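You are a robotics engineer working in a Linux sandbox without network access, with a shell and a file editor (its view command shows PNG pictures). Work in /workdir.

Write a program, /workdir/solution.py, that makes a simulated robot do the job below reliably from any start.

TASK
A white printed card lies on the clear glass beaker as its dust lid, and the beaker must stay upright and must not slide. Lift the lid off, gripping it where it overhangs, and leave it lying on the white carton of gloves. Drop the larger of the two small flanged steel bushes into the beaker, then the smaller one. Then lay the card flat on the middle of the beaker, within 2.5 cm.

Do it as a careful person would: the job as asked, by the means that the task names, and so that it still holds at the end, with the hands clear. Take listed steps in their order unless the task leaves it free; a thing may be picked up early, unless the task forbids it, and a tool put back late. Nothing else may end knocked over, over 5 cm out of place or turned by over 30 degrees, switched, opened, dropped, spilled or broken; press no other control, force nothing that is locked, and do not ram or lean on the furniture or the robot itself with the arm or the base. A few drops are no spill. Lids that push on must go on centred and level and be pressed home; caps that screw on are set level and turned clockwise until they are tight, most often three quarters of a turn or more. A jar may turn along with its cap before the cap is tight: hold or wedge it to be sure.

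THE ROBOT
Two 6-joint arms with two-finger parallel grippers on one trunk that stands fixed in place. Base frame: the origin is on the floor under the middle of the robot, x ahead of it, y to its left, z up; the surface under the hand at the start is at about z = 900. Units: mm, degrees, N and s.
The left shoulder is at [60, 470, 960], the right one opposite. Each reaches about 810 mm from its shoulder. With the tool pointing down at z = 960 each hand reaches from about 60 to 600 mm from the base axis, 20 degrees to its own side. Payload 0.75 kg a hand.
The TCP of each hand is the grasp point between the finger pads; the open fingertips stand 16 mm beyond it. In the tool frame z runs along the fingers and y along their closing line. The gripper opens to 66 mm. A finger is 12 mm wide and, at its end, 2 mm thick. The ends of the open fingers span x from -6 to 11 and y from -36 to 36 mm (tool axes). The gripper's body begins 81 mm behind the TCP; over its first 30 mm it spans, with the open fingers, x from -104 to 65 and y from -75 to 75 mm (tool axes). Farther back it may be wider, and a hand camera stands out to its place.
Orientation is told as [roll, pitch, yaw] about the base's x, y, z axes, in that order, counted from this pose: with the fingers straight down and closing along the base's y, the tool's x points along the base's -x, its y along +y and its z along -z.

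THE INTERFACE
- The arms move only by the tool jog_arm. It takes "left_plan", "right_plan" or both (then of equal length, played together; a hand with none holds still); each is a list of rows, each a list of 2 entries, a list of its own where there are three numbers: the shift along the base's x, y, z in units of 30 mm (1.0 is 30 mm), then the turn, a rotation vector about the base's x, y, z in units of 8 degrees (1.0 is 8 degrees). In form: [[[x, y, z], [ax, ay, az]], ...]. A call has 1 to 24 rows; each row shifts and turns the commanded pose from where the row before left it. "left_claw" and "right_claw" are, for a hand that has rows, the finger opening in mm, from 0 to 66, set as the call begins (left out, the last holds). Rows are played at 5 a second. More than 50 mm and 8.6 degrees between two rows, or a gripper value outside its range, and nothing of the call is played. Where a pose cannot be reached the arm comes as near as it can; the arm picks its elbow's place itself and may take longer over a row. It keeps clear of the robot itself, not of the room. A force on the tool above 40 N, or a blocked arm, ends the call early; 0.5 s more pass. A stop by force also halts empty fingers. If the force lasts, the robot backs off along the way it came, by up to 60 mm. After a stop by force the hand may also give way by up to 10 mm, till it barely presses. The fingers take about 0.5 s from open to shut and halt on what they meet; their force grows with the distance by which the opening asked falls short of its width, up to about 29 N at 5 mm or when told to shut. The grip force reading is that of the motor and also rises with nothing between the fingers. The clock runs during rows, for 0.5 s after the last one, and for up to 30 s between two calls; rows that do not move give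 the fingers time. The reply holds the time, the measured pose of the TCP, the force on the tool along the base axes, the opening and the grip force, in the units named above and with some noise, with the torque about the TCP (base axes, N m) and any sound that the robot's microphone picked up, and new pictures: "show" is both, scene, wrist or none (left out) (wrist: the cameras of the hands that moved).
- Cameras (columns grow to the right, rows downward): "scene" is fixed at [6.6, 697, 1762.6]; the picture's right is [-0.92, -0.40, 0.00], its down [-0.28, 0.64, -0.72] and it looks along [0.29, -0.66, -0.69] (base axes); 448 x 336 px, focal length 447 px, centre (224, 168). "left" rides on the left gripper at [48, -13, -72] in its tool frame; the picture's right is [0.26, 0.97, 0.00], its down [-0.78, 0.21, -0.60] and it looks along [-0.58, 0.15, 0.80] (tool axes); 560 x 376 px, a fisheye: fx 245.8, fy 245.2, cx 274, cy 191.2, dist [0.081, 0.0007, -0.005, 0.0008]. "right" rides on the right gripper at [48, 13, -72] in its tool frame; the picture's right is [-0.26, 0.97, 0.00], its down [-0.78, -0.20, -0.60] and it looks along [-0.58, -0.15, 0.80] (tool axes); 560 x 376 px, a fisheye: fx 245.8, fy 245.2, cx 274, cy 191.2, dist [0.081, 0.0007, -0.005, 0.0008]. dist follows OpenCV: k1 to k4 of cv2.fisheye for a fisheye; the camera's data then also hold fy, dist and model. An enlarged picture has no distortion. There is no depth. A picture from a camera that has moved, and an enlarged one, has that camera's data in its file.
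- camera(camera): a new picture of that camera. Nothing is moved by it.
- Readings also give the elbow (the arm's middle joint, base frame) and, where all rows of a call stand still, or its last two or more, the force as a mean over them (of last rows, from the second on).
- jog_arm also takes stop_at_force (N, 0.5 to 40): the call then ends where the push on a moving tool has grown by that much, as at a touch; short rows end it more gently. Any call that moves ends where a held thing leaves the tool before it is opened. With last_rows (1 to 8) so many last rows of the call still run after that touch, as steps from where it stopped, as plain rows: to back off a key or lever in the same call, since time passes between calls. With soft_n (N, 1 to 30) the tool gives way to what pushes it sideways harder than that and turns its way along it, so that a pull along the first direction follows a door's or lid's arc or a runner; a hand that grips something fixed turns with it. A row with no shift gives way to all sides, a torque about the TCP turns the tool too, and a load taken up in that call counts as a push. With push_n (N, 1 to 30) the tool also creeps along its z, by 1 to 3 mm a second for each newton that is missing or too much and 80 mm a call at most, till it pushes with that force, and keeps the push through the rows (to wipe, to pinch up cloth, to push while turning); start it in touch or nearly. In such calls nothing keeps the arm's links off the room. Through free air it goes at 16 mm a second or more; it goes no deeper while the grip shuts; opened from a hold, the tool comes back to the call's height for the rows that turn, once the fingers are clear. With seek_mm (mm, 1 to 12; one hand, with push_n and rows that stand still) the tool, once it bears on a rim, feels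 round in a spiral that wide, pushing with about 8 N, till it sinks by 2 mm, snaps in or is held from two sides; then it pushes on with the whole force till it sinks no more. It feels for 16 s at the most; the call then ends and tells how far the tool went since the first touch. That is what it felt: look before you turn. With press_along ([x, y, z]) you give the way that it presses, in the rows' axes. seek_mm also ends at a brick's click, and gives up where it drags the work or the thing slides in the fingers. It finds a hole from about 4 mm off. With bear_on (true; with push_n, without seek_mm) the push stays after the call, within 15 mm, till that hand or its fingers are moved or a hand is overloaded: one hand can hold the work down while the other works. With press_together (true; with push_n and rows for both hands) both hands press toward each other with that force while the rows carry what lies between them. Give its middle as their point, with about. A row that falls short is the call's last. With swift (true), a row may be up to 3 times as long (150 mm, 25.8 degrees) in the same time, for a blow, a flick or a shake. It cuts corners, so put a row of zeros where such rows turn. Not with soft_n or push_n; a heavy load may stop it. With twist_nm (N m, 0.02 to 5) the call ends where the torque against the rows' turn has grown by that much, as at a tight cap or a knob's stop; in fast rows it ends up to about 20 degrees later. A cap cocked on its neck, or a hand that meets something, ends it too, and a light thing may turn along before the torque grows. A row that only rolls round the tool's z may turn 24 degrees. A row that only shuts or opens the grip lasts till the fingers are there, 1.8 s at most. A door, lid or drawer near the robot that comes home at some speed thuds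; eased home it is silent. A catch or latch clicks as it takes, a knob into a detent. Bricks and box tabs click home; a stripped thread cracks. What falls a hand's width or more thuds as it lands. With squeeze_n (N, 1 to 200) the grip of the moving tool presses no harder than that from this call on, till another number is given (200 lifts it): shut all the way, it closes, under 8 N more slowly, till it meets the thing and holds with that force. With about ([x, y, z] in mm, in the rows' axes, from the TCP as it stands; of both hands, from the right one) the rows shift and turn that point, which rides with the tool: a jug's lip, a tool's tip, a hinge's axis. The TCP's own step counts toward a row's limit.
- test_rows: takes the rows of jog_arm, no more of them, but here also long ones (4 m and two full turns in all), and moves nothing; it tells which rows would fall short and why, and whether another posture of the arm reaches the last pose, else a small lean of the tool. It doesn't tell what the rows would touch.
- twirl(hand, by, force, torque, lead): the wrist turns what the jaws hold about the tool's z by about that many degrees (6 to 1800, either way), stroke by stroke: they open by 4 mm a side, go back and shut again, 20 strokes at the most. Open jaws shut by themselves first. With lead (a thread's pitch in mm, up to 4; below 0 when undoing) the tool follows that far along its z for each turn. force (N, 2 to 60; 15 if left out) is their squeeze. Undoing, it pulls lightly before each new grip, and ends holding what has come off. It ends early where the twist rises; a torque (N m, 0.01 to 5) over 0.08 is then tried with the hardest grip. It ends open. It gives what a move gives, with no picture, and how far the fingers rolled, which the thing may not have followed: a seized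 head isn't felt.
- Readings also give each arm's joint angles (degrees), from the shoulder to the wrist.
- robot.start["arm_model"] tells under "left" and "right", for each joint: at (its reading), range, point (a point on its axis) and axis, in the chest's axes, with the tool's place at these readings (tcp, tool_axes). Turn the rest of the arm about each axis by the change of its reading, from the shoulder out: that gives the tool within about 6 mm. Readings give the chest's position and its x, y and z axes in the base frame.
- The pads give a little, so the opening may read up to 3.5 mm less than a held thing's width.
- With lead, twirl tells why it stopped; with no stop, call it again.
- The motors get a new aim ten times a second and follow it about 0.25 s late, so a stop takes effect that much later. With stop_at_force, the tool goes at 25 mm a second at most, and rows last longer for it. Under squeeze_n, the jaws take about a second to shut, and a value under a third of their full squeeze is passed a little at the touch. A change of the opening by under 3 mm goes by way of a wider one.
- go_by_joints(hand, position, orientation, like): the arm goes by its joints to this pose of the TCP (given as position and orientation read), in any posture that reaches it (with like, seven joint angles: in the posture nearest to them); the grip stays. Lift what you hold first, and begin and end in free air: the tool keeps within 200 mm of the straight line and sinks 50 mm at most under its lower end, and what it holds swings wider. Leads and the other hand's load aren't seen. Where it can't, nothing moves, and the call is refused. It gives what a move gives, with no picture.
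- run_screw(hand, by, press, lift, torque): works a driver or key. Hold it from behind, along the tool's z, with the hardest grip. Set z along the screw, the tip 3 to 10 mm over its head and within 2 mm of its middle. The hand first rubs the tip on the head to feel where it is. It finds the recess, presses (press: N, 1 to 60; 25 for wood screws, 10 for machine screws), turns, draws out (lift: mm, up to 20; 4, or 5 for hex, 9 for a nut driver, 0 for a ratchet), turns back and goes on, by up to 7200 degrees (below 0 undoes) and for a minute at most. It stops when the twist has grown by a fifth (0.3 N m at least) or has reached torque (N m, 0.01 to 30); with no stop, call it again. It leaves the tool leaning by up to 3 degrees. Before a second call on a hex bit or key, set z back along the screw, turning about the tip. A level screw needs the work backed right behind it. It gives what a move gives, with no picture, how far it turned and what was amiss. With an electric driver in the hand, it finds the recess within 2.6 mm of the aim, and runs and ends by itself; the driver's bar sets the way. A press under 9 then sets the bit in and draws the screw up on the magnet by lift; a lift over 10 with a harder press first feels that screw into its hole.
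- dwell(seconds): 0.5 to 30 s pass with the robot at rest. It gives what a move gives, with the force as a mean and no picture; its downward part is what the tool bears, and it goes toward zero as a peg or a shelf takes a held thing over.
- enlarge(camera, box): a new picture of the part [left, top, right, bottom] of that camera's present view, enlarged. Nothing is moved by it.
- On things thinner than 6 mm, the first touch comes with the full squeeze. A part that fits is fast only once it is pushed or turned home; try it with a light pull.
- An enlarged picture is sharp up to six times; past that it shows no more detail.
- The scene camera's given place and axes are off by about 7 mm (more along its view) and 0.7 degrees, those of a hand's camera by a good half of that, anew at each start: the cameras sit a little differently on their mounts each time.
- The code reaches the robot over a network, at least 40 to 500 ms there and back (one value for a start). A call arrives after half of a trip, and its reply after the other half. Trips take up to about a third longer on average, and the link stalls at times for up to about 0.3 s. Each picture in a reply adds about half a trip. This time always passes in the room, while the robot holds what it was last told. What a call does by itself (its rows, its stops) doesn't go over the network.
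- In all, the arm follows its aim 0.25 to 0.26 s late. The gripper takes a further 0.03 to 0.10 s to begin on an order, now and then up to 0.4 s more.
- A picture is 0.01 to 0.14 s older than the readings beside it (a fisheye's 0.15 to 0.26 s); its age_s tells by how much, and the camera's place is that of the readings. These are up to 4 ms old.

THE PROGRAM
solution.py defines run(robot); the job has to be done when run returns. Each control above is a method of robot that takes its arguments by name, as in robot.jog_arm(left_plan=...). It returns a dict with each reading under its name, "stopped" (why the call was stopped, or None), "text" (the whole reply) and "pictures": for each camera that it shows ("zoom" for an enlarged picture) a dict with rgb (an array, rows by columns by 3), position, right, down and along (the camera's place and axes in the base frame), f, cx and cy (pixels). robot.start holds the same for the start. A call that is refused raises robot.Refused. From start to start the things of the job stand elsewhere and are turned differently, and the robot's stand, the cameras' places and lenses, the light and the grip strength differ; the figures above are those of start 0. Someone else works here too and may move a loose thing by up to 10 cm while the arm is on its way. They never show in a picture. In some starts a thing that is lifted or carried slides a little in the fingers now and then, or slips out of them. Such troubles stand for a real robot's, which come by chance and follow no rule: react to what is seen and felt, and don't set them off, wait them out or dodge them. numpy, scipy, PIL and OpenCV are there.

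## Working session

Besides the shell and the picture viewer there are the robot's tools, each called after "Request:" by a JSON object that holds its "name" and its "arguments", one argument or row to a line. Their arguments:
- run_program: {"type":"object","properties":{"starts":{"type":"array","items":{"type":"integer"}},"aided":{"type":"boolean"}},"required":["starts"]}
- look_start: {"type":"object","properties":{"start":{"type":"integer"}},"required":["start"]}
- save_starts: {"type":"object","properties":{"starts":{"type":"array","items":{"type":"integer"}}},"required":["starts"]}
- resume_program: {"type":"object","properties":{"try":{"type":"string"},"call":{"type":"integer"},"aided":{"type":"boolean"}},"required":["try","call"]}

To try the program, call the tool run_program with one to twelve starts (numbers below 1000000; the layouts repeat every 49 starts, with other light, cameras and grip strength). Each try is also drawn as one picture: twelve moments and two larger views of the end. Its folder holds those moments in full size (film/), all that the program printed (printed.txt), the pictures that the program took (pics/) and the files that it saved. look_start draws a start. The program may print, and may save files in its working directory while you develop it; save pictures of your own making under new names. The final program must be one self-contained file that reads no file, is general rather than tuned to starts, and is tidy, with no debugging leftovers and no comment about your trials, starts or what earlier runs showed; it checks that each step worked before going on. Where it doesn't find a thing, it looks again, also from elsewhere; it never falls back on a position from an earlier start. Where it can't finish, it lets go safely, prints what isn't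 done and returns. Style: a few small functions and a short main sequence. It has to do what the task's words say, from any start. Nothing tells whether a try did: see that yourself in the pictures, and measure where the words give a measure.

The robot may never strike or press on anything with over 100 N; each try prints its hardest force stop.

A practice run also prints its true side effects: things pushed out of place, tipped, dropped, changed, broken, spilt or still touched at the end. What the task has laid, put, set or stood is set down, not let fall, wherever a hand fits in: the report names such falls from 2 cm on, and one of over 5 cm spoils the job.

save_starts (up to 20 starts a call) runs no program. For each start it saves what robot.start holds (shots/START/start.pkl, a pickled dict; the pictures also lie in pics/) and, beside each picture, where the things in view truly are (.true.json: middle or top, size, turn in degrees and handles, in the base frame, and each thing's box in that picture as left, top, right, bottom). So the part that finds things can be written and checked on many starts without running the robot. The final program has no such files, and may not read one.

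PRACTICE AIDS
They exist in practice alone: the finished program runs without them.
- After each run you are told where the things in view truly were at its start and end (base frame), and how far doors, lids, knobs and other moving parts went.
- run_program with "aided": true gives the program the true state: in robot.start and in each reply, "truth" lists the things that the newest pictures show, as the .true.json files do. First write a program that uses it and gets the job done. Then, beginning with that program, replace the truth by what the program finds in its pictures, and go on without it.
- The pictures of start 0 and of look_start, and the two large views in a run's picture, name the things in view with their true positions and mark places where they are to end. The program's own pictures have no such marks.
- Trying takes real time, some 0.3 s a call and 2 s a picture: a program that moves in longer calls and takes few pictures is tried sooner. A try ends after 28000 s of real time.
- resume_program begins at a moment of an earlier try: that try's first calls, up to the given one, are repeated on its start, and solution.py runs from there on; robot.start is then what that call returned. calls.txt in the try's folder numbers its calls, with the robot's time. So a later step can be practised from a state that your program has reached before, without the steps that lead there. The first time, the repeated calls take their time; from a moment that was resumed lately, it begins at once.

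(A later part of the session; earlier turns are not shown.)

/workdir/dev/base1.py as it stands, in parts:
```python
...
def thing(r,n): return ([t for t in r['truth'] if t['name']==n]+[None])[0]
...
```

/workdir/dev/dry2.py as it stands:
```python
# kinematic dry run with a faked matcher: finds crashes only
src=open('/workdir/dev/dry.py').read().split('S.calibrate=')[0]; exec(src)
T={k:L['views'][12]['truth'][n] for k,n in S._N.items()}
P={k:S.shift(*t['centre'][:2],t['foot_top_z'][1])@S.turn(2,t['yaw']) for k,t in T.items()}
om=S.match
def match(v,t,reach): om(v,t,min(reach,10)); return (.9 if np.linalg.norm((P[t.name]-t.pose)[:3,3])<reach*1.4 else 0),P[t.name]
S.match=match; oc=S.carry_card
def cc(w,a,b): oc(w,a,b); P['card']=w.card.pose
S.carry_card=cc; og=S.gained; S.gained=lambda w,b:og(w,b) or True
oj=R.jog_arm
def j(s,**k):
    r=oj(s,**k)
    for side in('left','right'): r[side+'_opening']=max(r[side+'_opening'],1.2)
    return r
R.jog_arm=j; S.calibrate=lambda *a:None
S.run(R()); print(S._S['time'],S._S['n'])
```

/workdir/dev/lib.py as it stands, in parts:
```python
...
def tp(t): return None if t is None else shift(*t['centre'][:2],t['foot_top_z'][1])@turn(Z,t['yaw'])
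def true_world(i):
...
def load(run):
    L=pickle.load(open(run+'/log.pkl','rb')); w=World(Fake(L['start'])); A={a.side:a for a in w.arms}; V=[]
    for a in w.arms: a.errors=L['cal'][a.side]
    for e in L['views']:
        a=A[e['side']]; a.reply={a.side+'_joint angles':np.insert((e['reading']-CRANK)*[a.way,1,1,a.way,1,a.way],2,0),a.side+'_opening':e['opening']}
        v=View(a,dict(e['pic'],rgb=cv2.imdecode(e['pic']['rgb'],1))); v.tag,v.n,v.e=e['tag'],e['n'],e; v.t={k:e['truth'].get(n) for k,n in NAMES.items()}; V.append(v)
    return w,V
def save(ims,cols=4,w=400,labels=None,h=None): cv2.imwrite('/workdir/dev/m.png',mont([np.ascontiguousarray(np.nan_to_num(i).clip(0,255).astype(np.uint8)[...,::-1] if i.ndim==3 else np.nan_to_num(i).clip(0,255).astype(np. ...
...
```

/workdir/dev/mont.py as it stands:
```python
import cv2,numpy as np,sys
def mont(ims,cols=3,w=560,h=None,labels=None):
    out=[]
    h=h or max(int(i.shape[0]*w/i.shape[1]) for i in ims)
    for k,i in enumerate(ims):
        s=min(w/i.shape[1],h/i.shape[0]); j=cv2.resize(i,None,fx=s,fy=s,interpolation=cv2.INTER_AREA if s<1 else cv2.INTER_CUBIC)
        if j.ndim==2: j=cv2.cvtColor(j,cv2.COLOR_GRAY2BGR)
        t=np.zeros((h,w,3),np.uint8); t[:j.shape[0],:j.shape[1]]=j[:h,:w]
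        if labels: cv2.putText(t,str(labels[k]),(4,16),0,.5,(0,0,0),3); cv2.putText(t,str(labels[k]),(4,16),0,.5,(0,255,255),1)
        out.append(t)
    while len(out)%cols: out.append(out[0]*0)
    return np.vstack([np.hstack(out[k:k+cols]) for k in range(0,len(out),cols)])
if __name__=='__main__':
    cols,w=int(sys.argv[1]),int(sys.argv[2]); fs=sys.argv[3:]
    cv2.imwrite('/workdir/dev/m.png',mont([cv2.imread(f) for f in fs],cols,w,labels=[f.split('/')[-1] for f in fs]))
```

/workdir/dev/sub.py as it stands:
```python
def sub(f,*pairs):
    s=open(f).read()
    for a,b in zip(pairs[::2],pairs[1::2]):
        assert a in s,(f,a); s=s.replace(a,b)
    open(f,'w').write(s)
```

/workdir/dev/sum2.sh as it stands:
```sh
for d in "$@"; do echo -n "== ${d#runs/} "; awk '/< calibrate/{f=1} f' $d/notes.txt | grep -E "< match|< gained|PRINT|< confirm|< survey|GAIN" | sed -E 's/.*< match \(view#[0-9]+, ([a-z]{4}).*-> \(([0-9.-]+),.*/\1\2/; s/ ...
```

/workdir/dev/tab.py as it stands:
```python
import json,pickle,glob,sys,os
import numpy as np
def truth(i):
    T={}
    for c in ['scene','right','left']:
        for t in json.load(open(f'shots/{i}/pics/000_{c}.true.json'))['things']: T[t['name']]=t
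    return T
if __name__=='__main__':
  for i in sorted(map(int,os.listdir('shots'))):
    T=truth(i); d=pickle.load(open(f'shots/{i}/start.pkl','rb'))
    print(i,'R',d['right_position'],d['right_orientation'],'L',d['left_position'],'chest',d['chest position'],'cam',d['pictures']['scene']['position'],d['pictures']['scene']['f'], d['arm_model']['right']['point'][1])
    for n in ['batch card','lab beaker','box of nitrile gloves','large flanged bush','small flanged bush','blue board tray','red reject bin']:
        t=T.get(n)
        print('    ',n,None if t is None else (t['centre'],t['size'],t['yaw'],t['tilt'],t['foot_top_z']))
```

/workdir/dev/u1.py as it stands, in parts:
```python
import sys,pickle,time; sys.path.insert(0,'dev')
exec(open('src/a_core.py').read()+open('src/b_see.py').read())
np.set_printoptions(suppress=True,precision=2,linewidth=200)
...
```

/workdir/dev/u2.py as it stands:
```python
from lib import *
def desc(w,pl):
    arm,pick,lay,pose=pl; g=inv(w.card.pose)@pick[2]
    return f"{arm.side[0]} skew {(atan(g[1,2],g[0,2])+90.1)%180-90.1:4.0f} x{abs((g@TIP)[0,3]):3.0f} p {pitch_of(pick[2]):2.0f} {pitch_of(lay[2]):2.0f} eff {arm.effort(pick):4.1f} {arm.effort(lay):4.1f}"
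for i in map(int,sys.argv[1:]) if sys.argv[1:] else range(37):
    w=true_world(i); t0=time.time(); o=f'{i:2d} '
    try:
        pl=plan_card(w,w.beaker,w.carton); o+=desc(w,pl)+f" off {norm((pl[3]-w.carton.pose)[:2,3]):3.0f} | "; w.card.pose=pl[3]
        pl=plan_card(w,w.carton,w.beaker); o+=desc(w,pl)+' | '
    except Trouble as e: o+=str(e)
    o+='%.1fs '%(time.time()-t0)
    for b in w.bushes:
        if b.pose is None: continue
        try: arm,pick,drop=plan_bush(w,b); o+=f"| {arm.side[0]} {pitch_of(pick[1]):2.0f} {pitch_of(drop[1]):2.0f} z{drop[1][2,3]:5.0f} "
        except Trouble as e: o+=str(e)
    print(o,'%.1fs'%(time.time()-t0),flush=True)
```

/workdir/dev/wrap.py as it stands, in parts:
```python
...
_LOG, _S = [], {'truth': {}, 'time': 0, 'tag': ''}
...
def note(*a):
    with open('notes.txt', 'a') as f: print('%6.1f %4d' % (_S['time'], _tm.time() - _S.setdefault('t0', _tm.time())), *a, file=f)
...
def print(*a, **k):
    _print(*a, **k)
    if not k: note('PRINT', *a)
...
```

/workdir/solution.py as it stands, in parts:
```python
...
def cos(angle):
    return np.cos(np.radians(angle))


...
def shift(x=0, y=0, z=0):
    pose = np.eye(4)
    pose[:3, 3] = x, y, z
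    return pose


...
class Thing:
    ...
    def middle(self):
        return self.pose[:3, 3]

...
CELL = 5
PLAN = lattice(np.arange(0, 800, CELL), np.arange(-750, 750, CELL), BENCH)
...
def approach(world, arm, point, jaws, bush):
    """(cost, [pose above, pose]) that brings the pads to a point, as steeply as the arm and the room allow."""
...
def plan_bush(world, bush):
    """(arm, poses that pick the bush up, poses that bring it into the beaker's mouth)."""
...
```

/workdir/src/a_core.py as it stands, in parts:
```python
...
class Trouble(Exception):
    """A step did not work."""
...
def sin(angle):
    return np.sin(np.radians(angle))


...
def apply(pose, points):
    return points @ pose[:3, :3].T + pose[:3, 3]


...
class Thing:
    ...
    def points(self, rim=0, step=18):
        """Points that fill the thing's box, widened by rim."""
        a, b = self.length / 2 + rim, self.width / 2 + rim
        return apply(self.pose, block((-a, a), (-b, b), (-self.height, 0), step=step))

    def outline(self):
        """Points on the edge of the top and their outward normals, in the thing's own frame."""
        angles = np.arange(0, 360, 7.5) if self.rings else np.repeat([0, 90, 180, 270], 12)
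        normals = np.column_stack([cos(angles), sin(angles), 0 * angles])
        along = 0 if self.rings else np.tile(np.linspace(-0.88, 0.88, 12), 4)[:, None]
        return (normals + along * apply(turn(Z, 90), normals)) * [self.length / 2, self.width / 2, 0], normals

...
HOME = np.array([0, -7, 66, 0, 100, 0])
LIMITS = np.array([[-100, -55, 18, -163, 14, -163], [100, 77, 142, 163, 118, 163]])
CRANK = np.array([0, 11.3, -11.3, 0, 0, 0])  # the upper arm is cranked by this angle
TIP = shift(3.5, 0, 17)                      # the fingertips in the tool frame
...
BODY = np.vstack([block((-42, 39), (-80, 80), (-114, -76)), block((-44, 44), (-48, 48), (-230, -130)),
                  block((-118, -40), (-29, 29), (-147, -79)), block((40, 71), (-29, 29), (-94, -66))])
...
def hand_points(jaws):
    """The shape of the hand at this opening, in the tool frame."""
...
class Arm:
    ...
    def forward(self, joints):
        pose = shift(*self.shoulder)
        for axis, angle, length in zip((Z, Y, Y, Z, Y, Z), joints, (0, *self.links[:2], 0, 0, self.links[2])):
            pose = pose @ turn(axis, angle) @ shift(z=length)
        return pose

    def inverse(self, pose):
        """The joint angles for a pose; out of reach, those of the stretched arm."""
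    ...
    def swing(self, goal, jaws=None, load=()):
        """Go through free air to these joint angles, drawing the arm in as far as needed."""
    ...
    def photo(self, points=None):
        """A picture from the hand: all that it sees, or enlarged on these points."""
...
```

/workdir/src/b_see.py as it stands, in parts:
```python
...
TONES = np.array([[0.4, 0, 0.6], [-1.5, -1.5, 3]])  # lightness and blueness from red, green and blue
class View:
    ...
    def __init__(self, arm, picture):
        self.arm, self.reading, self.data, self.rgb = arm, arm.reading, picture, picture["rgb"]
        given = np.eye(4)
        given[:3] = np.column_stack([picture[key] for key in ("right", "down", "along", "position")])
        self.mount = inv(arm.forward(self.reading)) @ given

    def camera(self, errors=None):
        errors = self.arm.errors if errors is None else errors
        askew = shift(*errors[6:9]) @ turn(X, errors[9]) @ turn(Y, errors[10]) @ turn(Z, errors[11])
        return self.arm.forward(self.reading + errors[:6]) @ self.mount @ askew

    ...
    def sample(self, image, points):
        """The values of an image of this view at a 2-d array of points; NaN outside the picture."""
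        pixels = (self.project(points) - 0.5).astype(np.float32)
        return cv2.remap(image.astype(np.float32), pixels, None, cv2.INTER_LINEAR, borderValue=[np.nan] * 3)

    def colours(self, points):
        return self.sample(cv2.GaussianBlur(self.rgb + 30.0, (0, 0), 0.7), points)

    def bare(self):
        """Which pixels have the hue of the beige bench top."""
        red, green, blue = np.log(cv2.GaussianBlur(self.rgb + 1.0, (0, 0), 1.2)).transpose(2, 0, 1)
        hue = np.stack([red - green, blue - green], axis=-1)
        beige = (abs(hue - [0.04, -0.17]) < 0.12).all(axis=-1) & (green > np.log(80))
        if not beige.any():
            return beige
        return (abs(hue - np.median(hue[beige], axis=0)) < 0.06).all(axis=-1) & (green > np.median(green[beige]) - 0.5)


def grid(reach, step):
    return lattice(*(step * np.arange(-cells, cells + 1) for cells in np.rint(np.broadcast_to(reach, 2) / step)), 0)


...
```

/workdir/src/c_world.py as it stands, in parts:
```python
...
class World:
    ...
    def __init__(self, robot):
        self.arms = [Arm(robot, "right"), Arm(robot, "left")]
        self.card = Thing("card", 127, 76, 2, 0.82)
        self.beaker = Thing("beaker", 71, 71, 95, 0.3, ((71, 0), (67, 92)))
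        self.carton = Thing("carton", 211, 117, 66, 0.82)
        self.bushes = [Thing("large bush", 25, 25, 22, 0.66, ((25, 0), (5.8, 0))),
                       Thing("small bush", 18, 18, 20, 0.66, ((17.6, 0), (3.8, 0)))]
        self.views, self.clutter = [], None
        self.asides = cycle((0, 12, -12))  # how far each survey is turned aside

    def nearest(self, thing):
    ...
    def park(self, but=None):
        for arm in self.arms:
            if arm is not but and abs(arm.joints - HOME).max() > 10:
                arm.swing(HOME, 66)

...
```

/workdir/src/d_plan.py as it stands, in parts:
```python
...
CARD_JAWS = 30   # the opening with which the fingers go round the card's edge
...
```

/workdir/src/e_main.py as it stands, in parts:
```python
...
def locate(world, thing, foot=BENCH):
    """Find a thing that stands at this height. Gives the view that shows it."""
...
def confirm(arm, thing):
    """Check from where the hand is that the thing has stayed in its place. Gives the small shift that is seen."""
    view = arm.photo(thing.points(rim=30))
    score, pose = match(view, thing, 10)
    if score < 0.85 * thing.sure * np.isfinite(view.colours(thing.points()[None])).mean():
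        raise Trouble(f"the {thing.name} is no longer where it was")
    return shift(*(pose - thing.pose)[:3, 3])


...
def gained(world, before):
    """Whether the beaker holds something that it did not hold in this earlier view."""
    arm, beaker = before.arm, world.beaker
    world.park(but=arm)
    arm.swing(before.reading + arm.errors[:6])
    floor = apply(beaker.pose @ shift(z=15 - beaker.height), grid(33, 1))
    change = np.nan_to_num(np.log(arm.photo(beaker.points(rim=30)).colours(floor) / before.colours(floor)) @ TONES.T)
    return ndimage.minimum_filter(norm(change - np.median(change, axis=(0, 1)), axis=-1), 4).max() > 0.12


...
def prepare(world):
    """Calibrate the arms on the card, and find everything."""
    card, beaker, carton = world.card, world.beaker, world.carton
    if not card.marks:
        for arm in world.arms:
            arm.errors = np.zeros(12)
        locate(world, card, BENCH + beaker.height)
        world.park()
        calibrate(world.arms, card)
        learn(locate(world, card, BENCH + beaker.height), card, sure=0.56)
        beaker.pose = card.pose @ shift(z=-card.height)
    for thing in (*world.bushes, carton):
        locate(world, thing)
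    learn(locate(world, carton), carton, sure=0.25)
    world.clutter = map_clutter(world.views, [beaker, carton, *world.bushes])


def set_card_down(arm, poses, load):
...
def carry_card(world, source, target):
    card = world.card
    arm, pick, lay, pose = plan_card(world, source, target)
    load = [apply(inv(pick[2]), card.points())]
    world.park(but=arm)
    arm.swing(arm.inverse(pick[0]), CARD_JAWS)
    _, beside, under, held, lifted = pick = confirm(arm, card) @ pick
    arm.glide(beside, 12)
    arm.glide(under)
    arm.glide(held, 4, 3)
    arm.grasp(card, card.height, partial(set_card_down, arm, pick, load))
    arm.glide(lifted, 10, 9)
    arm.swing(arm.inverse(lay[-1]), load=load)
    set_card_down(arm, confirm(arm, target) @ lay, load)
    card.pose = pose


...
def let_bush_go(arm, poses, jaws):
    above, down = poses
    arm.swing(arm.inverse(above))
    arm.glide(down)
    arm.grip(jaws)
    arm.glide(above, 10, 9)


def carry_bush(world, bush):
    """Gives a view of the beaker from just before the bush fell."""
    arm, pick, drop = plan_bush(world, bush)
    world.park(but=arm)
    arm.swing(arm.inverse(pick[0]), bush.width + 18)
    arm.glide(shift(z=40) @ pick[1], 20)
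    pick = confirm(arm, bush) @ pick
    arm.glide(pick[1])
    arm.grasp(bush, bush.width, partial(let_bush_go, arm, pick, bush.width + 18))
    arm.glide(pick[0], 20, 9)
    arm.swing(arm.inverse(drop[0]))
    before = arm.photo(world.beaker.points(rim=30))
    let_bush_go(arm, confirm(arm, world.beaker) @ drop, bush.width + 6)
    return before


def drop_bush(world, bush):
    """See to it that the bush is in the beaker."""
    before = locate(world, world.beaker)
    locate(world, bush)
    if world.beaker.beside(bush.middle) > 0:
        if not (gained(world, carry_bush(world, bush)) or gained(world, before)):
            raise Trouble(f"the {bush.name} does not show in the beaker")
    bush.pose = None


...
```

```bash
cd /workdir; for s in 20 24; do echo == $s; grep -B14 -A12 -m1 "'stopped'" runs/014_start$s/notes.txt | grep -E "#[0-9]+ [lr]|miss| T " | cut -c1-125; done; grep "'stopped'" runs/014_start20/notes.txt | cut -c1-100; grep -o "cal {.*" runs/014_start2[04]/notes.txt | cut -c1-130
```

```text
== 20
 463.5  527       miss [ 0.1 -0.6 -0.4] q [55. 32. 77. -0. 71. -5.] dq [-0.   0.1 -0.1 -0.   0.3 -0.1]
 464.6  529     #161 r 2 claw 0 [316.0, -107.2, 922.0] F [3.1, 4.5, -0.3] open 20.5 33.1  
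 467.4  533     #162 r 11 claw None [314.9, -107.3, 1057.6] F [1.5, 3.0, -0.3] open 20.5 32.6  
 467.4  533         T large flanged bush [313.0, -106.0, 1047.0] -100.0 0
 467.4  533       miss [-0.3 -0.1 -1.3] q [55. 29. 56.  0. 96. -5.] dq [-0.   0.1  0.   0.2  0.1  0.2]
 471.3  539     #163 r 17 claw None [490.4, 35.4, 1057.1] F [-16.8, -20.1, -11.7] open 20.5 33.2  
 471.3  539         T large flanged bush [494.0, 40.0, 1050.0] -105.0 40
 471.3  539       miss [-0.7 -2.2  0.5] q [49. 54. 23.  0. 64. -0.] dq [-0.1 -0.9  1.5  0.2 -0.5  0.1]
 473.5  545     #166 r 7 claw None [495.5, 37.5, 1052.2] F [17.5, 21.2, 8.3] open 20.5 32.8  
 473.5  545         T large flanged bush [499.0, 43.0, 1046.0] -104.0 40
 473.5  545       miss [ 1.3 -0.4 -3.8] q [49. 56. 20.  0. 65. -1.] dq [-0.1  0.   0.6 -0.1 -0.5 -0.3]
 474.5  546     #167 r 10 claw None [494.9, 37.3, 1044.7] F [-20.4, -23.0, -11.1] open 20.5 32.8 {'stopped': 'stopped in row 
 474.5  546         T large flanged bush [498.0, 43.0, 1038.0] -104.0 40
 478.5  552     #168 r 17 claw None [317.5, -105.5, 1052.7] F [7.5, 10.2, 5.2] open 20.5 32.9 {'stops so far': '1, the hardes
 478.5  552         T large flanged bush [315.0, -104.0, 1042.0] -100.0 0
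 478.5  552       miss [ 2.2  1.9 -6. ] q [55. 29. 56. -0. 95. -5.] dq [ 0.1  0.7  0.  -0.3 -0.5 -0.3]
 483.2  557     #169 r 21 claw None [314.7, -106.7, 922.2] F [-7.2, -9.1, -5.0] open 20.5 32.8 {'stops so far': '1, the harde
 483.2  557         T large flanged bush [313.0, -106.0, 911.0] -100.0 0
 483.2  557       miss [-1.   0.4 -0.9] q [55. 32. 77. -0. 71. -5.] dq [ 0.2  0.1 -0.  -0.   0.1  0.3]
 484.4  558     #170 r 2 claw 43 [314.7, -106.5, 922.3] F [1.3, 2.4, 0.8] open 43.5 0.1 {'stops so far': '1, the hardest at 4
 488.5  562     #171 r 18 claw None [315.2, -109.1, 1057.0] F [-4.5, -6.8, -7.8] open 43.5 0.1 {'stops so far': '1, the harde
 488.5  562       miss [ 0.3 -1.8 -1.8] q [55. 28. 56. -0. 95. -5.] dq [-0.1 -0.3  0.7 -0.  -0.4 -0.2]
== 24
 460.5  522       miss [-0.2  1.7 -5.1] q [46. 57. 31. -7. 43.  9.] dq [ 0.1  0.6 -0.4 -0.1  0.2  0.2]
 462.1  525     #161 r 5 claw None [561.4, 24.4, 1009.4] F [18.4, 19.2, 5.1] open 20.3 25.1  
 462.1  525       miss [ 1.3  0.7 -3.4] q [46. 57. 31. -6. 43.  8.] dq [-0.1  0.5 -0.4  0.2 -0.  -0. ]
 463.8  528     #162 r 5 claw None [559.2, 24.0, 1010.4] F [-3.2, -4.3, -3.9] open 20.3 25.0  
 463.8  528         T large flanged bush [557.0, 33.0, 1002.0] -30.0 50
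 463.8  528       miss [-1.6  1.1 -2.6] q [46. 56. 32. -7. 43.  9.] dq [ 0.2  0.   0.3 -0.4 -0.   0.3]
 465.4  530     #163 r 5 claw None [560.6, 22.9, 1010.7] F [5.8, 7.7, -1.3] open 20.3 25.4  
 465.4  530         T large flanged bush [559.0, 32.0, 1002.0] -30.0 50
 465.4  530       miss [ 0.5 -0.6 -1.5] q [46. 56. 32. -6. 42.  8.] dq [-0.1 -0.1  0.4  0.  -0.3 -0.1]
 466.5  532     #164 r 2 claw 31 [560.1, 22.4, 1010.2] F [16.0, 16.7, 4.4] open 31.2 0.0  
 466.5  532         T large flanged bush [550.0, 44.0, 921.0] 8.0 56
 469.0  535     #165 r 9 claw None [558.6, 22.8, 1063.4] F [-14.8, -14.8, -9.3] open 31.2 0.2  
 469.0  535       miss [-0.8 -1.2  5. ] q [46. 59. 17. -5. 55.  7.] dq [-0.1 -0.2 -0.6  0.3  0.7  0. ]
 470.8  537     #166 r 6 claw None [558.4, 21.9, 1058.6] F [16.7, 17.9, 9.8] open 31.2 0.1 {'stopped': 'stopped in row 6 (rig
 476.2  542     #167 r 24 claw 66 [368.4, -453.3, 1233.2] F [11.3, 1.1, 12.0] open 66.0 0.0 {'stops so far': '1, the hardest 
 478.2  544     #168 r 7 claw 66 [343.3, -465.3, 1234.3] F [-1.5, -1.0, -5.2] open 66.0 0.0 {'stops so far': '1, the hardest 
 478.2  544       miss [-1.8 -0.   3.2] q [ -0.  -7.  66.   0. 100.  -0.] dq [-0.  -0.2 -0.5  0.   0.4 -0.1]
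 483.8  548     #169 l 24 claw 66 [518.4, 132.4, 1147.1] F [-19.7, 10.5, -10.1] open 66.0 0.0 {'stops so far': '1, the hardes
 485.1  549     #170 l 3 claw 66 [518.8, 132.3, 1145.7] F [16.0, -8.1, 10.5] open 66.0 0.0 {'stops so far': '1, the hardest a
 485.1  549       miss [ 1.6  1.  -1.9] q [-25.  39.  34. -36.  77. -82.] dq [ 0.2  0.4 -0.3  0.   0.3  0.1]
 474.5  546     #167 r 10 claw None [494.9, 37.3, 1044.7] F [-20.4, -23.0, -11.1] open 20.5 32.8 {'s
 539.1  614     #192 r 6 claw None [491.6, 38.0, 1049.6] F [8.7, 11.3, 6.0] open 20.5 33.2 {'stopped
 602.4  668     #216 r 11 claw None [492.7, 39.2, 1041.0] F [-16.7, -21.2, -11.6] open 20.9 33.1 {'s
 664.8  722     #239 r 6 claw None [493.7, 37.1, 1045.8] F [10.3, 12.2, 4.7] open 20.5 33.5 {'stoppe
runs/014_start20/notes.txt:cal {'right': array([-0.2, -0.4,  0.7,  1.1, -1.3,  2.3, -3.7, -3.9, -6.6, -0.1, -0.1,  0.1]), 'left': 
runs/014_start24/notes.txt:cal {'right': array([ 0.2,  0.1,  0.2, -1.6, -1.7, -1.2,  4. ,  1.1, -6.7, -0.3, -0. , -0.1]), 'left': 
```

```bash
cd /workdir && cat > dev/f1.py <<'E'
import re,glob,sys,numpy as np
D=[]
for f in glob.glob('runs/%s/notes.txt'%sys.argv[1]):
    L=open(f).read().split('\n'); F=None
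    for l in L:
        m=re.search(r' F \[([^]]*)\]',l)
        if m: F=np.linalg.norm(eval(m[1]))
        m=re.search(r' q \[([^]]*)\]',l)
        if m: D.append([F,*map(float,m[1].split())])
D=np.array(D)
for lo in list(range(15,60,5))+[60]:
    k=(D[:,3]>=lo)&(D[:,3]<(lo+5 if lo<60 else 200))
    if k.any(): print(lo,k.sum(),np.percentile(D[k,0],[50,90,100]).round(),(D[k,0]*np.sin(np.radians(D[k,3]))).max().round(1))
for lo in (10,20,30):
    k=(D[:,5]>=lo)&(D[:,5]<lo+10)&(D[:,3]>50)
    if k.any(): print('wrist',lo,k.sum(),np.percentile(D[k,0],[50,90,100]).round())
E
python dev/f1.py '01[124]_*'; bash dev/sum2.sh runs/014_start{27,24,21,26,19}; grep -E "< match|> surv" runs/014_start29/notes.txt | head -14 | sed -E 's/<\[[^>]*> ERR/ ERR/' | cut -c1-110
```

```text
15 20 [17. 24. 31.] 9.7
20 38 [20. 29. 31.] 12.1
25 61 [20. 25. 31.] 15.0
30 120 [14. 25. 27.] 14.5
35 178 [12. 22. 28.] 15.8
40 203 [13. 21. 26.] 17.4
45 156 [ 9. 18. 22.] 16.5
50 309 [ 7. 16. 21.] 16.7
55 305 [ 7. 15. 20.] 16.7
60 1519 [ 4. 10. 19.] 16.5
wrist 10 24 [3. 5. 6.]
wrist 20 93 [ 4.  8. 15.]
wrist 30 166 [ 4. 10. 17.]
== 014_start27 card98 larg87 smal90 cart98 cart98 card85 cart79 card43 Trouble: the card is no longer where it was card82 cart79 card39 Trouble: the card is no longer where it was card81 cart79 card41 Trouble: the card is no longer where it was card83 cart79 card44 Trouble: the card is no longer where it was Not done: lay the card on the carton; drop the large bush into the beaker; drop the small bush into the beaker; lay the card on the middle of the beaker 
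== 014_start24 card98 larg90 smal92 cart98 cart98 card81 cart82 card86 C(1.1 -1.) cart64 C(-2.3 0.5) cart53 card81 beak45 larg89 larg85 C(0. 0.5) beak57 C(3. 0.2) Trouble: the right arm stopped in row 6 (right hand): the force on the tool passed its limit at 40 N (the readings are from after the stop); the commanded pose is now the measured one beak45 larg50 larg30 SURVEY larg54 larg47 larg33 larg33 larg41 larg47 Trouble: the large bush is nowhere to be seen beak43 larg45 larg29 SURVEY larg55 larg48 larg30 larg30 larg38 larg38 Trouble: the large bush is nowhere to be seen beak47 larg49 larg26 SURVEY larg54 larg47 larg31 larg36 larg37 larg43 Trouble: the large bush is nowhere to be seen Not done: drop the large bush into the beaker; drop the small bush into the beaker; lay the card on the middle of the beaker 
== 014_start21 card97 larg88 smal93 cart98 cart98 card79 cart81 card79 C(0.7 1.4) cart72 C(1.6 -0.4) cart47 card78 beak50 larg88 larg80 C(0. 0.5) beak53 C(-0.7 -1.3) gTrue beak48 smal93 smal87 C(-0.5 0.5) beak50 C(3.2 -0.) gTrue cart49 card80 beak48 card76 C(2.4 -1.9) beak65 C(2.9 -2.3) card76 Done. 
== 014_start26 card98 larg87 smal93 cart98 cart98 card85 cart79 card59 C(1.1 -0.3) cart58 C(1.5 -0.8) cart45 card77 beak53 larg87 larg89 C(0. 0.5) beak52 C(-1.7 1.5) gTrue beak44 smal92 smal92 C(-1. 1.) beak46 C(-0.2 3.2) gTrue cart45 card77 beak50 card76 C(4.1 -2.1) beak57 C(1.7 2.7) card75 Done. 
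== 014_start19 card98 larg85 smal92 cart98 cart98 card84 cart80 card81 C(0.6 0.9) cart63 C(3.3 -0.6) cart51 card81 beak54 larg87 larg87 C(0.5 -0.5) beak59 C(-0.3 1.4) gTrue beak58 smal91 smal91 C(0.5 -0.5) beak61 C(1.4 0.3) gTrue cart50 card81 beak60 card80 C(4.1 -2.6) beak55 C(-1.4 -0.3) card82 Done. 
   0.0    0 > survey (.)
  81.7  107 < match (view#30, card ERR[ -2.8 -12.7   0. ]) -> (0.77, <[506.7  16.5 997. ] -32.0>) cpu 0.1
  99.2  123 < match (view#34, card ERR[ -2.8 -12.7   0. ]) -> (0.75, <[471.9  -0.8 997. ] -32.0>) cpu 0.1
 121.6  144 < match (view#40, card ERR[-55.5 291.3   0. ]) -> (0.61, <[343.3 387.9 997. ] 0.0>) cpu 0.1
 141.3  160 < match (view#45, card ERR[-55.5 291.3   0. ]) -> (0.61, <[495.3 353.1 997. ] -4.0>) cpu 0.1
 149.6  168 < match (view#48, card ERR[ 32.2 288.4   0. ]) -> (0.59, <[572.1 380.6 997. ] 0.0>) cpu 0.1
 169.4  187 < match (view#53, card ERR[ 32.2 288.4   0. ]) -> (0.53, <[491.8 365.4 997. ] -2.0>) cpu 0.1
 188.4  202 < match (view#58, card ERR[ -40.8 -319.6    0. ]) -> (0.60, <[ 566.4 -233.9  997. ] 88.0>) cpu 0.1
 208.4  217 < match (view#63, card ERR[ -40.8 -319.6    0. ]) -> (0.75, <[ 353.6 -318.6  997. ] 2.0>) cpu 0.1
 219.3  234 < match (view#66, card ERR[ -2.8 -12.7   0. ]) -> (0.78, <[504.5  23.1 997. ] -30.0>) cpu 0.1
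 238.8  252 < match (view#71, card ERR[ -2.8 -12.7   0. ]) -> (0.52, <[508.8  18.7 997. ] -36.0>) cpu 0.1
 258.0  273 < match (view#76, card ERR[-55.5 291.3   0. ]) -> (0.60, <[341.1 387.9 997. ] 0.0>) cpu 0.1
 277.5  294 < match (view#81, card ERR[-55.5 291.3   0. ]) -> (0.62, <[495.3 353.1 997. ] -4.0>) cpu 0.1
 285.9  304 < match (view#84, card ERR[ 32.2 288.4   0. ]) -> (0.56, <[552.6 276.4 997. ] -90.0>) cpu 0.1
```

```bash
cd /workdir/dev && cat > v11.py <<'E'
from lib import *
ims=[];lab=[]
w,V=load('/workdir/runs/014_start29'); print([a.errors for a in w.arms])
for v in V:
    if v.n in (30,34,66): ims.append(v.rgb); lab.append('29 #%d'%v.n)
w,V=load('/workdir/runs/014_start27')
v=[v for v in V if v.tag=='confirm:card'][0]; ims.append(v.rgb); lab.append('27'); print(v.camera()[:3,3],v.rgb.shape)
ims.append(v.sample(v.rgb,apply(tp(v.t['card']),grid((80,60),.5)))); lab.append('27 rect')
w,V=load('/workdir/runs/014_start26')
v=[v for v in V if v.tag=='confirm:card'][0]; ims.append(v.rgb); lab.append('26')
save(ims,3,450,lab,h=360)
E
python v11.py; cd ..; grep -E "plan_card|T batch|claw (0|30) " runs/014_start21/notes.txt | tail -22 | cut -c1-110
```

```text
[array([ 0.5,  0.4, -0.4, -1.6,  2.2, -1. ,  1.3, -0.4,  4.7, -0. ,  0.3,  0.2]), array([-0.8, -0. ,  0.1,  1.4,  0.6, -1.6, -1.7, -1.4,  0.2,  0.1, -0. , -0. ])]
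[ 291.3 -132.  1117.5] (560, 560, 3)
 376.2  417         T batch card [401.0, -349.0, 974.0] -173.0 8
 379.1  420         T batch card [401.0, -349.0, 967.0] -173.0 0
 440.2  484     #148 r 2 claw 0 [317.5, -86.1, 920.9] F [5.0, 8.3, 0.6] open 20.3 23.8  
 501.7  547     #175 r 2 claw 0 [297.9, -19.6, 920.7] F [-2.1, -4.2, 0.3] open 14.0 24.5  
 552.7  593 > plan_card (., carton<[ 433.5 -349.8  966. ] 76.0> ERR[6.5 3.2 0. ], beaker<[547.4   8.6 995. ] -
 552.7  593 < plan_card (carton<[ 433.5 -349.8  966. ] 76.0> ERR[6.5 3.2 0. ], beaker<[547.4   8.6 995. ] -72.
 565.5  601     #201 r 24 claw 30 [339.1, -413.9, 1118.6] F [2.8, 0.2, 5.7] open 29.5 0.1  
 571.0  604     #202 r 24 claw 30 [310.7, -309.4, 1093.3] F [2.2, 2.2, 4.5] open 29.5 0.0  
 572.7  605     #203 r 5 claw 30 [309.4, -306.7, 1092.9] F [-0.1, -0.3, -2.2] open 29.5 0.0  
 587.4  616         T batch card [401.0, -349.0, 975.0] -173.0 8
 588.6  617     #211 r 2 claw 0 [349.9, -341.8, 1005.4] F [-1.6, -5.6, -0.2] open 1.3 24.1  
 588.6  617         T batch card [404.0, -350.0, 985.0] -173.0 12
 592.1  619         T batch card [404.0, -349.0, 1082.0] -173.0 12
 597.6  624         T batch card [384.0, -180.0, 1086.0] 164.0 116
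 603.0  629         T batch card [410.0, -13.0, 1186.0] -62.0 50
 606.5  633         T batch card [532.0, 4.0, 1079.0] -67.0 11
 608.6  636         T batch card [535.0, 1.0, 1080.0] -68.0 11
 611.7  639         T batch card [535.0, 1.0, 1020.0] -67.0 11
 614.0  641         T batch card [534.0, 3.0, 1006.0] -67.0 11
 615.2  643     #220 r 2 claw 30 [542.1, -56.7, 1021.2] F [2.6, 1.9, -2.7] open 30.2 0.0  
 615.2  643         T batch card [534.0, 2.0, 998.0] -68.0 4
 617.7  645         T batch card [534.0, 2.0, 996.0] -67.0 0
```

View /workdir/dev/m.png

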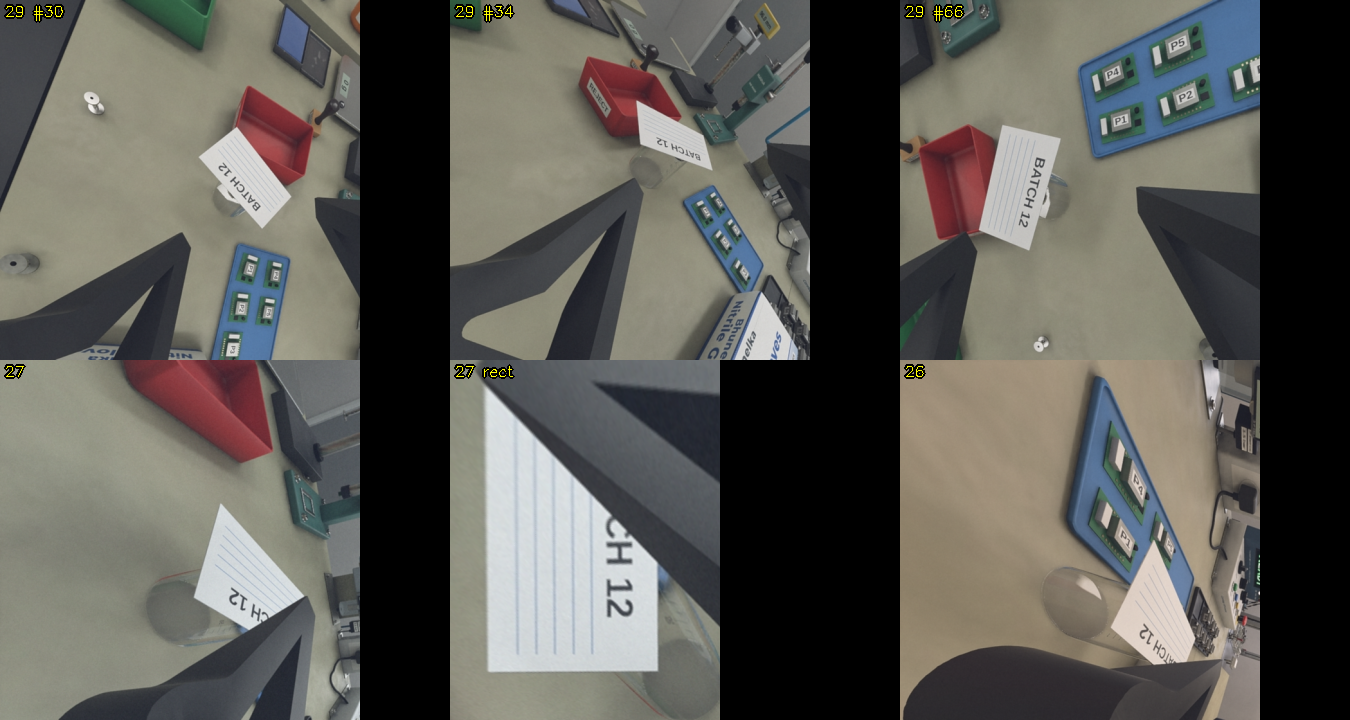

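```bash
cd /workdir && python - <<'E'
import sys; sys.path.insert(0,'dev')
from sub import sub
sub('src/a_core.py','''LIMITS = np.array([[-100, -55, 18, -163, 14, -163], [100, 77, 142, 163, 118, 163]])
''','''LIMITS = np.array([[-100, -55, 30, -163, 14, -163],  # with a straighter elbow, friction reads as a large force
                   [100, 77, 142, 163, 118, 163]])
''')
sub('src/b_see.py','''        self.arm, self.reading, self.data, self.rgb = arm, arm.reading, picture, picture["rgb"]
''','''        self.arm, self.reading, self.jaws = arm, arm.reading, round(arm.opening)
        self.data, self.rgb = picture, picture["rgb"]
''','''    def bare(self):''','''    def shows(self, points):
        """Which of a 2-d array of points are in the picture and not behind a finger."""
        eye = self.camera()[:3, 3]
        fingers = apply(self.arm.forward(self.reading + self.arm.errors[:6]), hand_points(self.jaws)[len(BODY):])
        aside = norm(np.cross((points - eye)[..., None, :], fingers - eye), axis=-1).min(axis=-1)
        return (aside > 10 * norm(points - eye, axis=-1)) & np.isfinite(self.colours(points)[..., 0])

    def bare(self):''')
sub('src/c_world.py','127, 76, 2, 0.82','127, 76, 2, 0.7',
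'''        self.views, self.clutter = [], None
''','''        self.views, self.clutter = [], None
        self.before_drop = []              # views of the beaker from before a bush was lowered into it
''')
sub('src/e_main.py','''    if score < 0.85 * thing.sure * np.isfinite(view.colours(thing.points()[None])).mean():''',
'''    pattern, _ = thing.marks or thing.outline()
    if score < 0.85 * thing.sure * view.shows(apply(thing.pose, pattern[None])).mean():''',
'''    change = np.nan_to_num(np.log(arm.photo(beaker.points(rim=30)).colours(floor) / before.colours(floor)) @ TONES.T)
    return ndimage.minimum_filter(norm(change - np.median(change, axis=(0, 1)), axis=-1), 4).max() > 0.12
''','''    after = arm.photo(beaker.points(rim=30))
    change = np.nan_to_num(np.log(after.colours(floor) / before.colours(floor)) @ TONES.T)
    change = norm(change - np.median(change, axis=(0, 1)), axis=-1) * before.shows(floor) * after.shows(floor)
    return ndimage.minimum_filter(change, 4).max() > 0.12
''',
'''    if not card.marks:
        for arm''','''    if not card.marks:
        card.pose, world.views = None, []
        for arm''',
'''    load = [apply(inv(pick[2]), card.points())]
    world.park(but=arm)
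    arm.swing(arm.inverse(pick[0]), CARD_JAWS)
    _, beside, under, held, lifted = pick = confirm(arm, card) @ pick
''','''    above, beside, under, held, lifted = pick
    load = [apply(inv(under), card.points())]
    world.park(but=arm)
    arm.swing(arm.inverse(above), CARD_JAWS)
    confirm(arm, card)
''','''    set_card_down(arm, confirm(arm, target) @ lay, load)
''','''    confirm(arm, target)
    set_card_down(arm, lay, load)
''',
'''    """Gives a view of the beaker from just before the bush fell."""
    arm, pick''','''    from_above = locate(world, world.beaker)
    locate(world, bush)
    arm, pick''',
'''    before = arm.photo(world.beaker.points(rim=30))
    let_bush_go(arm, confirm(arm, world.beaker) @ drop, bush.width + 6)
    return before
''','''    drop = confirm(arm, world.beaker) @ drop
    world.before_drop = [arm.photo(world.beaker.points(rim=30)), from_above]
    let_bush_go(arm, drop, bush.width + 6)
''',
'''    before = locate(world, world.beaker)
    locate(world, bush)
    if world.beaker.beside(bush.middle) > 0:
        if not (gained(world, carry_bush(world, bush)) or gained(world, before)):
            raise Trouble(f"the {bush.name} does not show in the beaker")
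    bush.pose = None
''','''    if not any(gained(world, view) for view in world.before_drop):
        world.before_drop = []
        carry_bush(world, bush)
        if not any(gained(world, view) for view in world.before_drop):
            raise Trouble(f"the {bush.name} does not show in the beaker")
    bush.pose, world.before_drop = None, []
''')
E
(python dev/u2.py $(seq 0 18) > /tmp/a.txt & python dev/u2.py $(seq 19 36) > /tmp/b.txt; wait); cat /tmp/a.txt /tmp/b.txt | sed -E 's/ +/ /g; s/[0-9.]+s//g; s/ eff [0-9.]+ [0-9.]+//g; s/skew //g'
```

```text
Traceback (most recent call last):
  File "/workdir/dev/u2.py", line 6, in <module>
    w=true_world(i); t0=time.time(); o=f'{i:2d} '
  File "/workdir/dev/lib.py", line 17, in true_world
    th=Thing(n,*t['size'],pose=tp(t)); m=th.beside(PLAN)<0; H[m]=np.maximum(H[m],min(60,t['foot_top_z'][1]-900+15))
TypeError: Thing.__init__() missing 1 required positional argument: 'sure'
Traceback (most recent call last):
  File "/workdir/dev/u2.py", line 6, in <module>
    w=true_world(i); t0=time.time(); o=f'{i:2d} '
  File "/workdir/dev/lib.py", line 17, in true_world
    th=Thing(n,*t['size'],pose=tp(t)); m=th.beside(PLAN)<0; H[m]=np.maximum(H[m],min(60,t['foot_top_z'][1]-900+15))
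TypeError: Thing.__init__() missing 1 required positional argument: 'sure'
```

```bash
cd /workdir && sed -i "s/Thing(n,\*t\['size'\],pose/Thing(n,*t['size'],0,pose/" dev/lib.py; cat > dev/u2.sh <<'E'
cd /workdir; export OMP_NUM_THREADS=1 OPENBLAS_NUM_THREADS=1; (python dev/u2.py $(seq 0 18) > /tmp/a.txt & python dev/u2.py $(seq 19 36) > /tmp/b.txt; wait); cat /tmp/a.txt /tmp/b.txt | sed -E 's/ +/ /g; s/[0-9.]+s //g; s/ eff [0-9.]+ [0-9.]+//g; s/skew //g; s/ ?\| ?/|/g; s/ p / /g; s/z ?//g'
E
bash dev/u2.sh
```

```text
 0 r 15 x 44 8 12 off 33|r 15 x 43 12 8||r 80 50 1014|r 70 50 1014 2.8s
 1 r 30 x 45 8 12 off 34|r 30 x 44 12 8||r 90 70 1014|r 70 70 999 3.1s
 2 r 15 x 44 8 12 off 33|r 15 x 43 12 8||r 80 60 1014|r 80 70 999 3.2s
 3 r 15 x 44 8 12 off 35|r 15 x 43 12 8||l 60 50 1014|l 90 50 1014 3.0s
 4 r -60 x 45 8 12 off 32|r -60 x 45 12 8||l 80 40 1014|l 50 40 1014 2.8s
 5 r 15 x 44 8 12 off 35|r 0 x 43 12 8||r 60 60 1014|r 90 60 1014 3.0s
 6 l 15 x 44 8 12 off 33|l 15 x 43 12 8||l 70 60 1014|l 90 60 1014 3.5s
 7 r 15 x 44 8 12 off 29|r 15 x 43 12 8||r 90 60 1014|r 90 70 999 3.3s
 8 r 15 x 44 8 12 off 29|r 15 x 43 12 8||r 90 40 1014|r 60 40 1014 2.5s
 9 r 0 x 44 8 12 off 29|r 0 x 43 12 8||r 90 60 1014|r 50 70 999 3.0s
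10 l -15 x 44 8 12 off 33|l -15 x 43 12 8||l 90 60 1014|l 90 60 1014 2.4s
11 r 0 x 44 8 12 off 35|r 0 x 43 12 8||r 90 40 1014|l 90 40 1014 3.2s
12 r 15 x 44 8 12 off 29|r 15 x 43 12 8||r 80 50 1014|r 50 50 1014 2.5s
13 r -75 x 46 8 12 off 30|r -75 x 46 12 8||r 70 20 1024|l 60 40 1014 2.8s
14 r 30 x 42 20 12 off 28|r 15 x 43 12 8||r 90 60 1014|r 70 60 1014 3.6s
15 r 30 x 45 8 12 off 34|r 30 x 44 12 8||r 80 70 1014|r 70 70 999 3.4s
16 r -15 x 44 8 12 off 29|r -15 x 43 12 8||r 90 60 1014|r 60 60 1014 3.0s
17 l -15 x 44 8 12 off 33|l -15 x 43 12 8||r 90 40 1014|r 70 40 1014 2.7s
18 r -15 x 44 8 12 off 33|r -15 x 43 12 8||r 90 60 1014|r 80 60 1014 2.7s
19 l -45 x 45 8 12 off 49|l -45 x 44 12 8||l 90 60 1014|l 90 60 1014 3.5s
20 r 15 x 44 8 12 off 33|r 15 x 43 12 8||r 90 40 1014|l 90 60 1014 2.9s
21 r -30 x 44 12 12 off 28|r -30 x 44 12 12||r 90 40 1014|r 80 40 1014 3.0s
22 r -15 x 44 8 12 off 35|r -15 x 43 12 8||l 60 40 1014|r 80 30 1014 2.6s
23 r 15 x 43 12 12 off 35|r 15 x 43 12 12||r 90 70 1014|r 50 70 999 2.9s
24 r -75 x 46 8 12 off 30|r 45 x 44 12 8||l 60 40 1014|l 90 40 1014 3.5s
25 r -45 x 45 8 12 off 27|r -45 x 44 12 8||l 90 60 1014|l 80 60 1014 2.8s
26 l 45 x 45 8 12 off 33|l 45 x 44 12 8||r 70 50 1014|l 90 40 1014 3.1s
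27 r -45 x 45 8 12 off 27|r -45 x 44 12 8||r 90 70 1014|r 60 70 999 3.3s
28 r 0 x 44 8 12 off 35|r 0 x 43 12 8||l 60 50 1014|r 80 50 1014 3.0s
29 r -60 x 45 8 12 off 30|r -60 x 45 12 8||r 90 50 1014|l 90 50 1014 3.0s
30 l 0 x 44 8 12 off 35|l 0 x 43 12 8||l 70 60 1014|l 90 60 1014 2.7s
31 r -15 x 44 8 12 off 29|r -15 x 43 12 8||r 90 40 1014|l 50 60 1014 2.8s
32 r 30 x 45 8 12 off 34|r 30 x 44 12 8||l 90 70 1014|l 90 70 999 4.1s
33 r 45 x 45 8 12 off 31|r 45 x 44 12 8||l 70 40 1014|l 80 40 1014 2.7s
34 l 30 x 45 8 12 off 33|l 30 x 44 12 8||l 70 50 1014|l 60 50 1014 3.7s
35 l -15 x 44 8 12 off 77|l -15 x 43 12 8||l 80 70 1014|l 90 70 999 3.2s
36 r -45 x 45 8 12 off 33|r -45 x 44 12 8||l 50 60 1014|l 80 60 1014 2.6s
```

```bash
cd /workdir && cat > dev/mc.py <<'E'
from lib import *
os.chdir('/workdir'); rng=np.random.default_rng(int(sys.argv[1])); n=0
for rep in range(4):
  for i in range(37):
    w=true_world(i); T=truth(i); front=T['green pass bin']['centre'][0]-90 if 'green pass bin' in T else 220
    for k in range(50):
        b=w.bushes[rng.integers(2)]; a=rng.uniform(0,360); r=rng.uniform(30,100); p=shift(r*cos(a),r*sin(a))@b.pose
        c=((p[:2,3]-PLAN[0,0,:2])/CELL).astype(int)
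        if p[0,3]>215 and w.clutter[c[0],c[1]]==0 and all(t.beside(p[:3,3])>b.width/2+15 for t in (w.beaker,w.carton,*w.bushes) if t is not b): break
    b.pose=p; n+=1
    if b is w.bushes[1]: w.bushes[0].pose=None
    try: plan_bush(w,b)
    except Trouble: print(i,b.name,p[:2,3],'beaker',w.beaker.middle[:2],[round(float(t.beside(p[:3,3]))) for t in (w.beaker,w.carton)],[(a.side[0],approach(w,a,[*b.middle[:2],919],b.width+18,b)[0]<1e9,approach(w,a,w.beaker.middle+[0,0,30],b.width+6,b)[0]<1e9) for a in w.arms],flush=True)
print('n',n)
E
(OMP_NUM_THREADS=1 OPENBLAS_NUM_THREADS=1 nohup python dev/mc.py 1 > /tmp/mc1.txt 2>&1 &)
cat > dev/neg.py <<'E'

_g0 = gained
def gained(world, before):
    r = _g0(world, before); arm = before.arm; _S['tag'] = 'neg0'; v = arm.photo(world.beaker.points(rim=30))
    arm.swing(arm.joints + [6, -6, 0, 5, 0, 5]); note('NEG', _g0(world, v)); return r
E
cat src/?_*.py dev/wrap.py dev/neg.py > solution.py; python dev/dry2.py runs/012_start9
```

```text
Done.
427.399999999999 176
```

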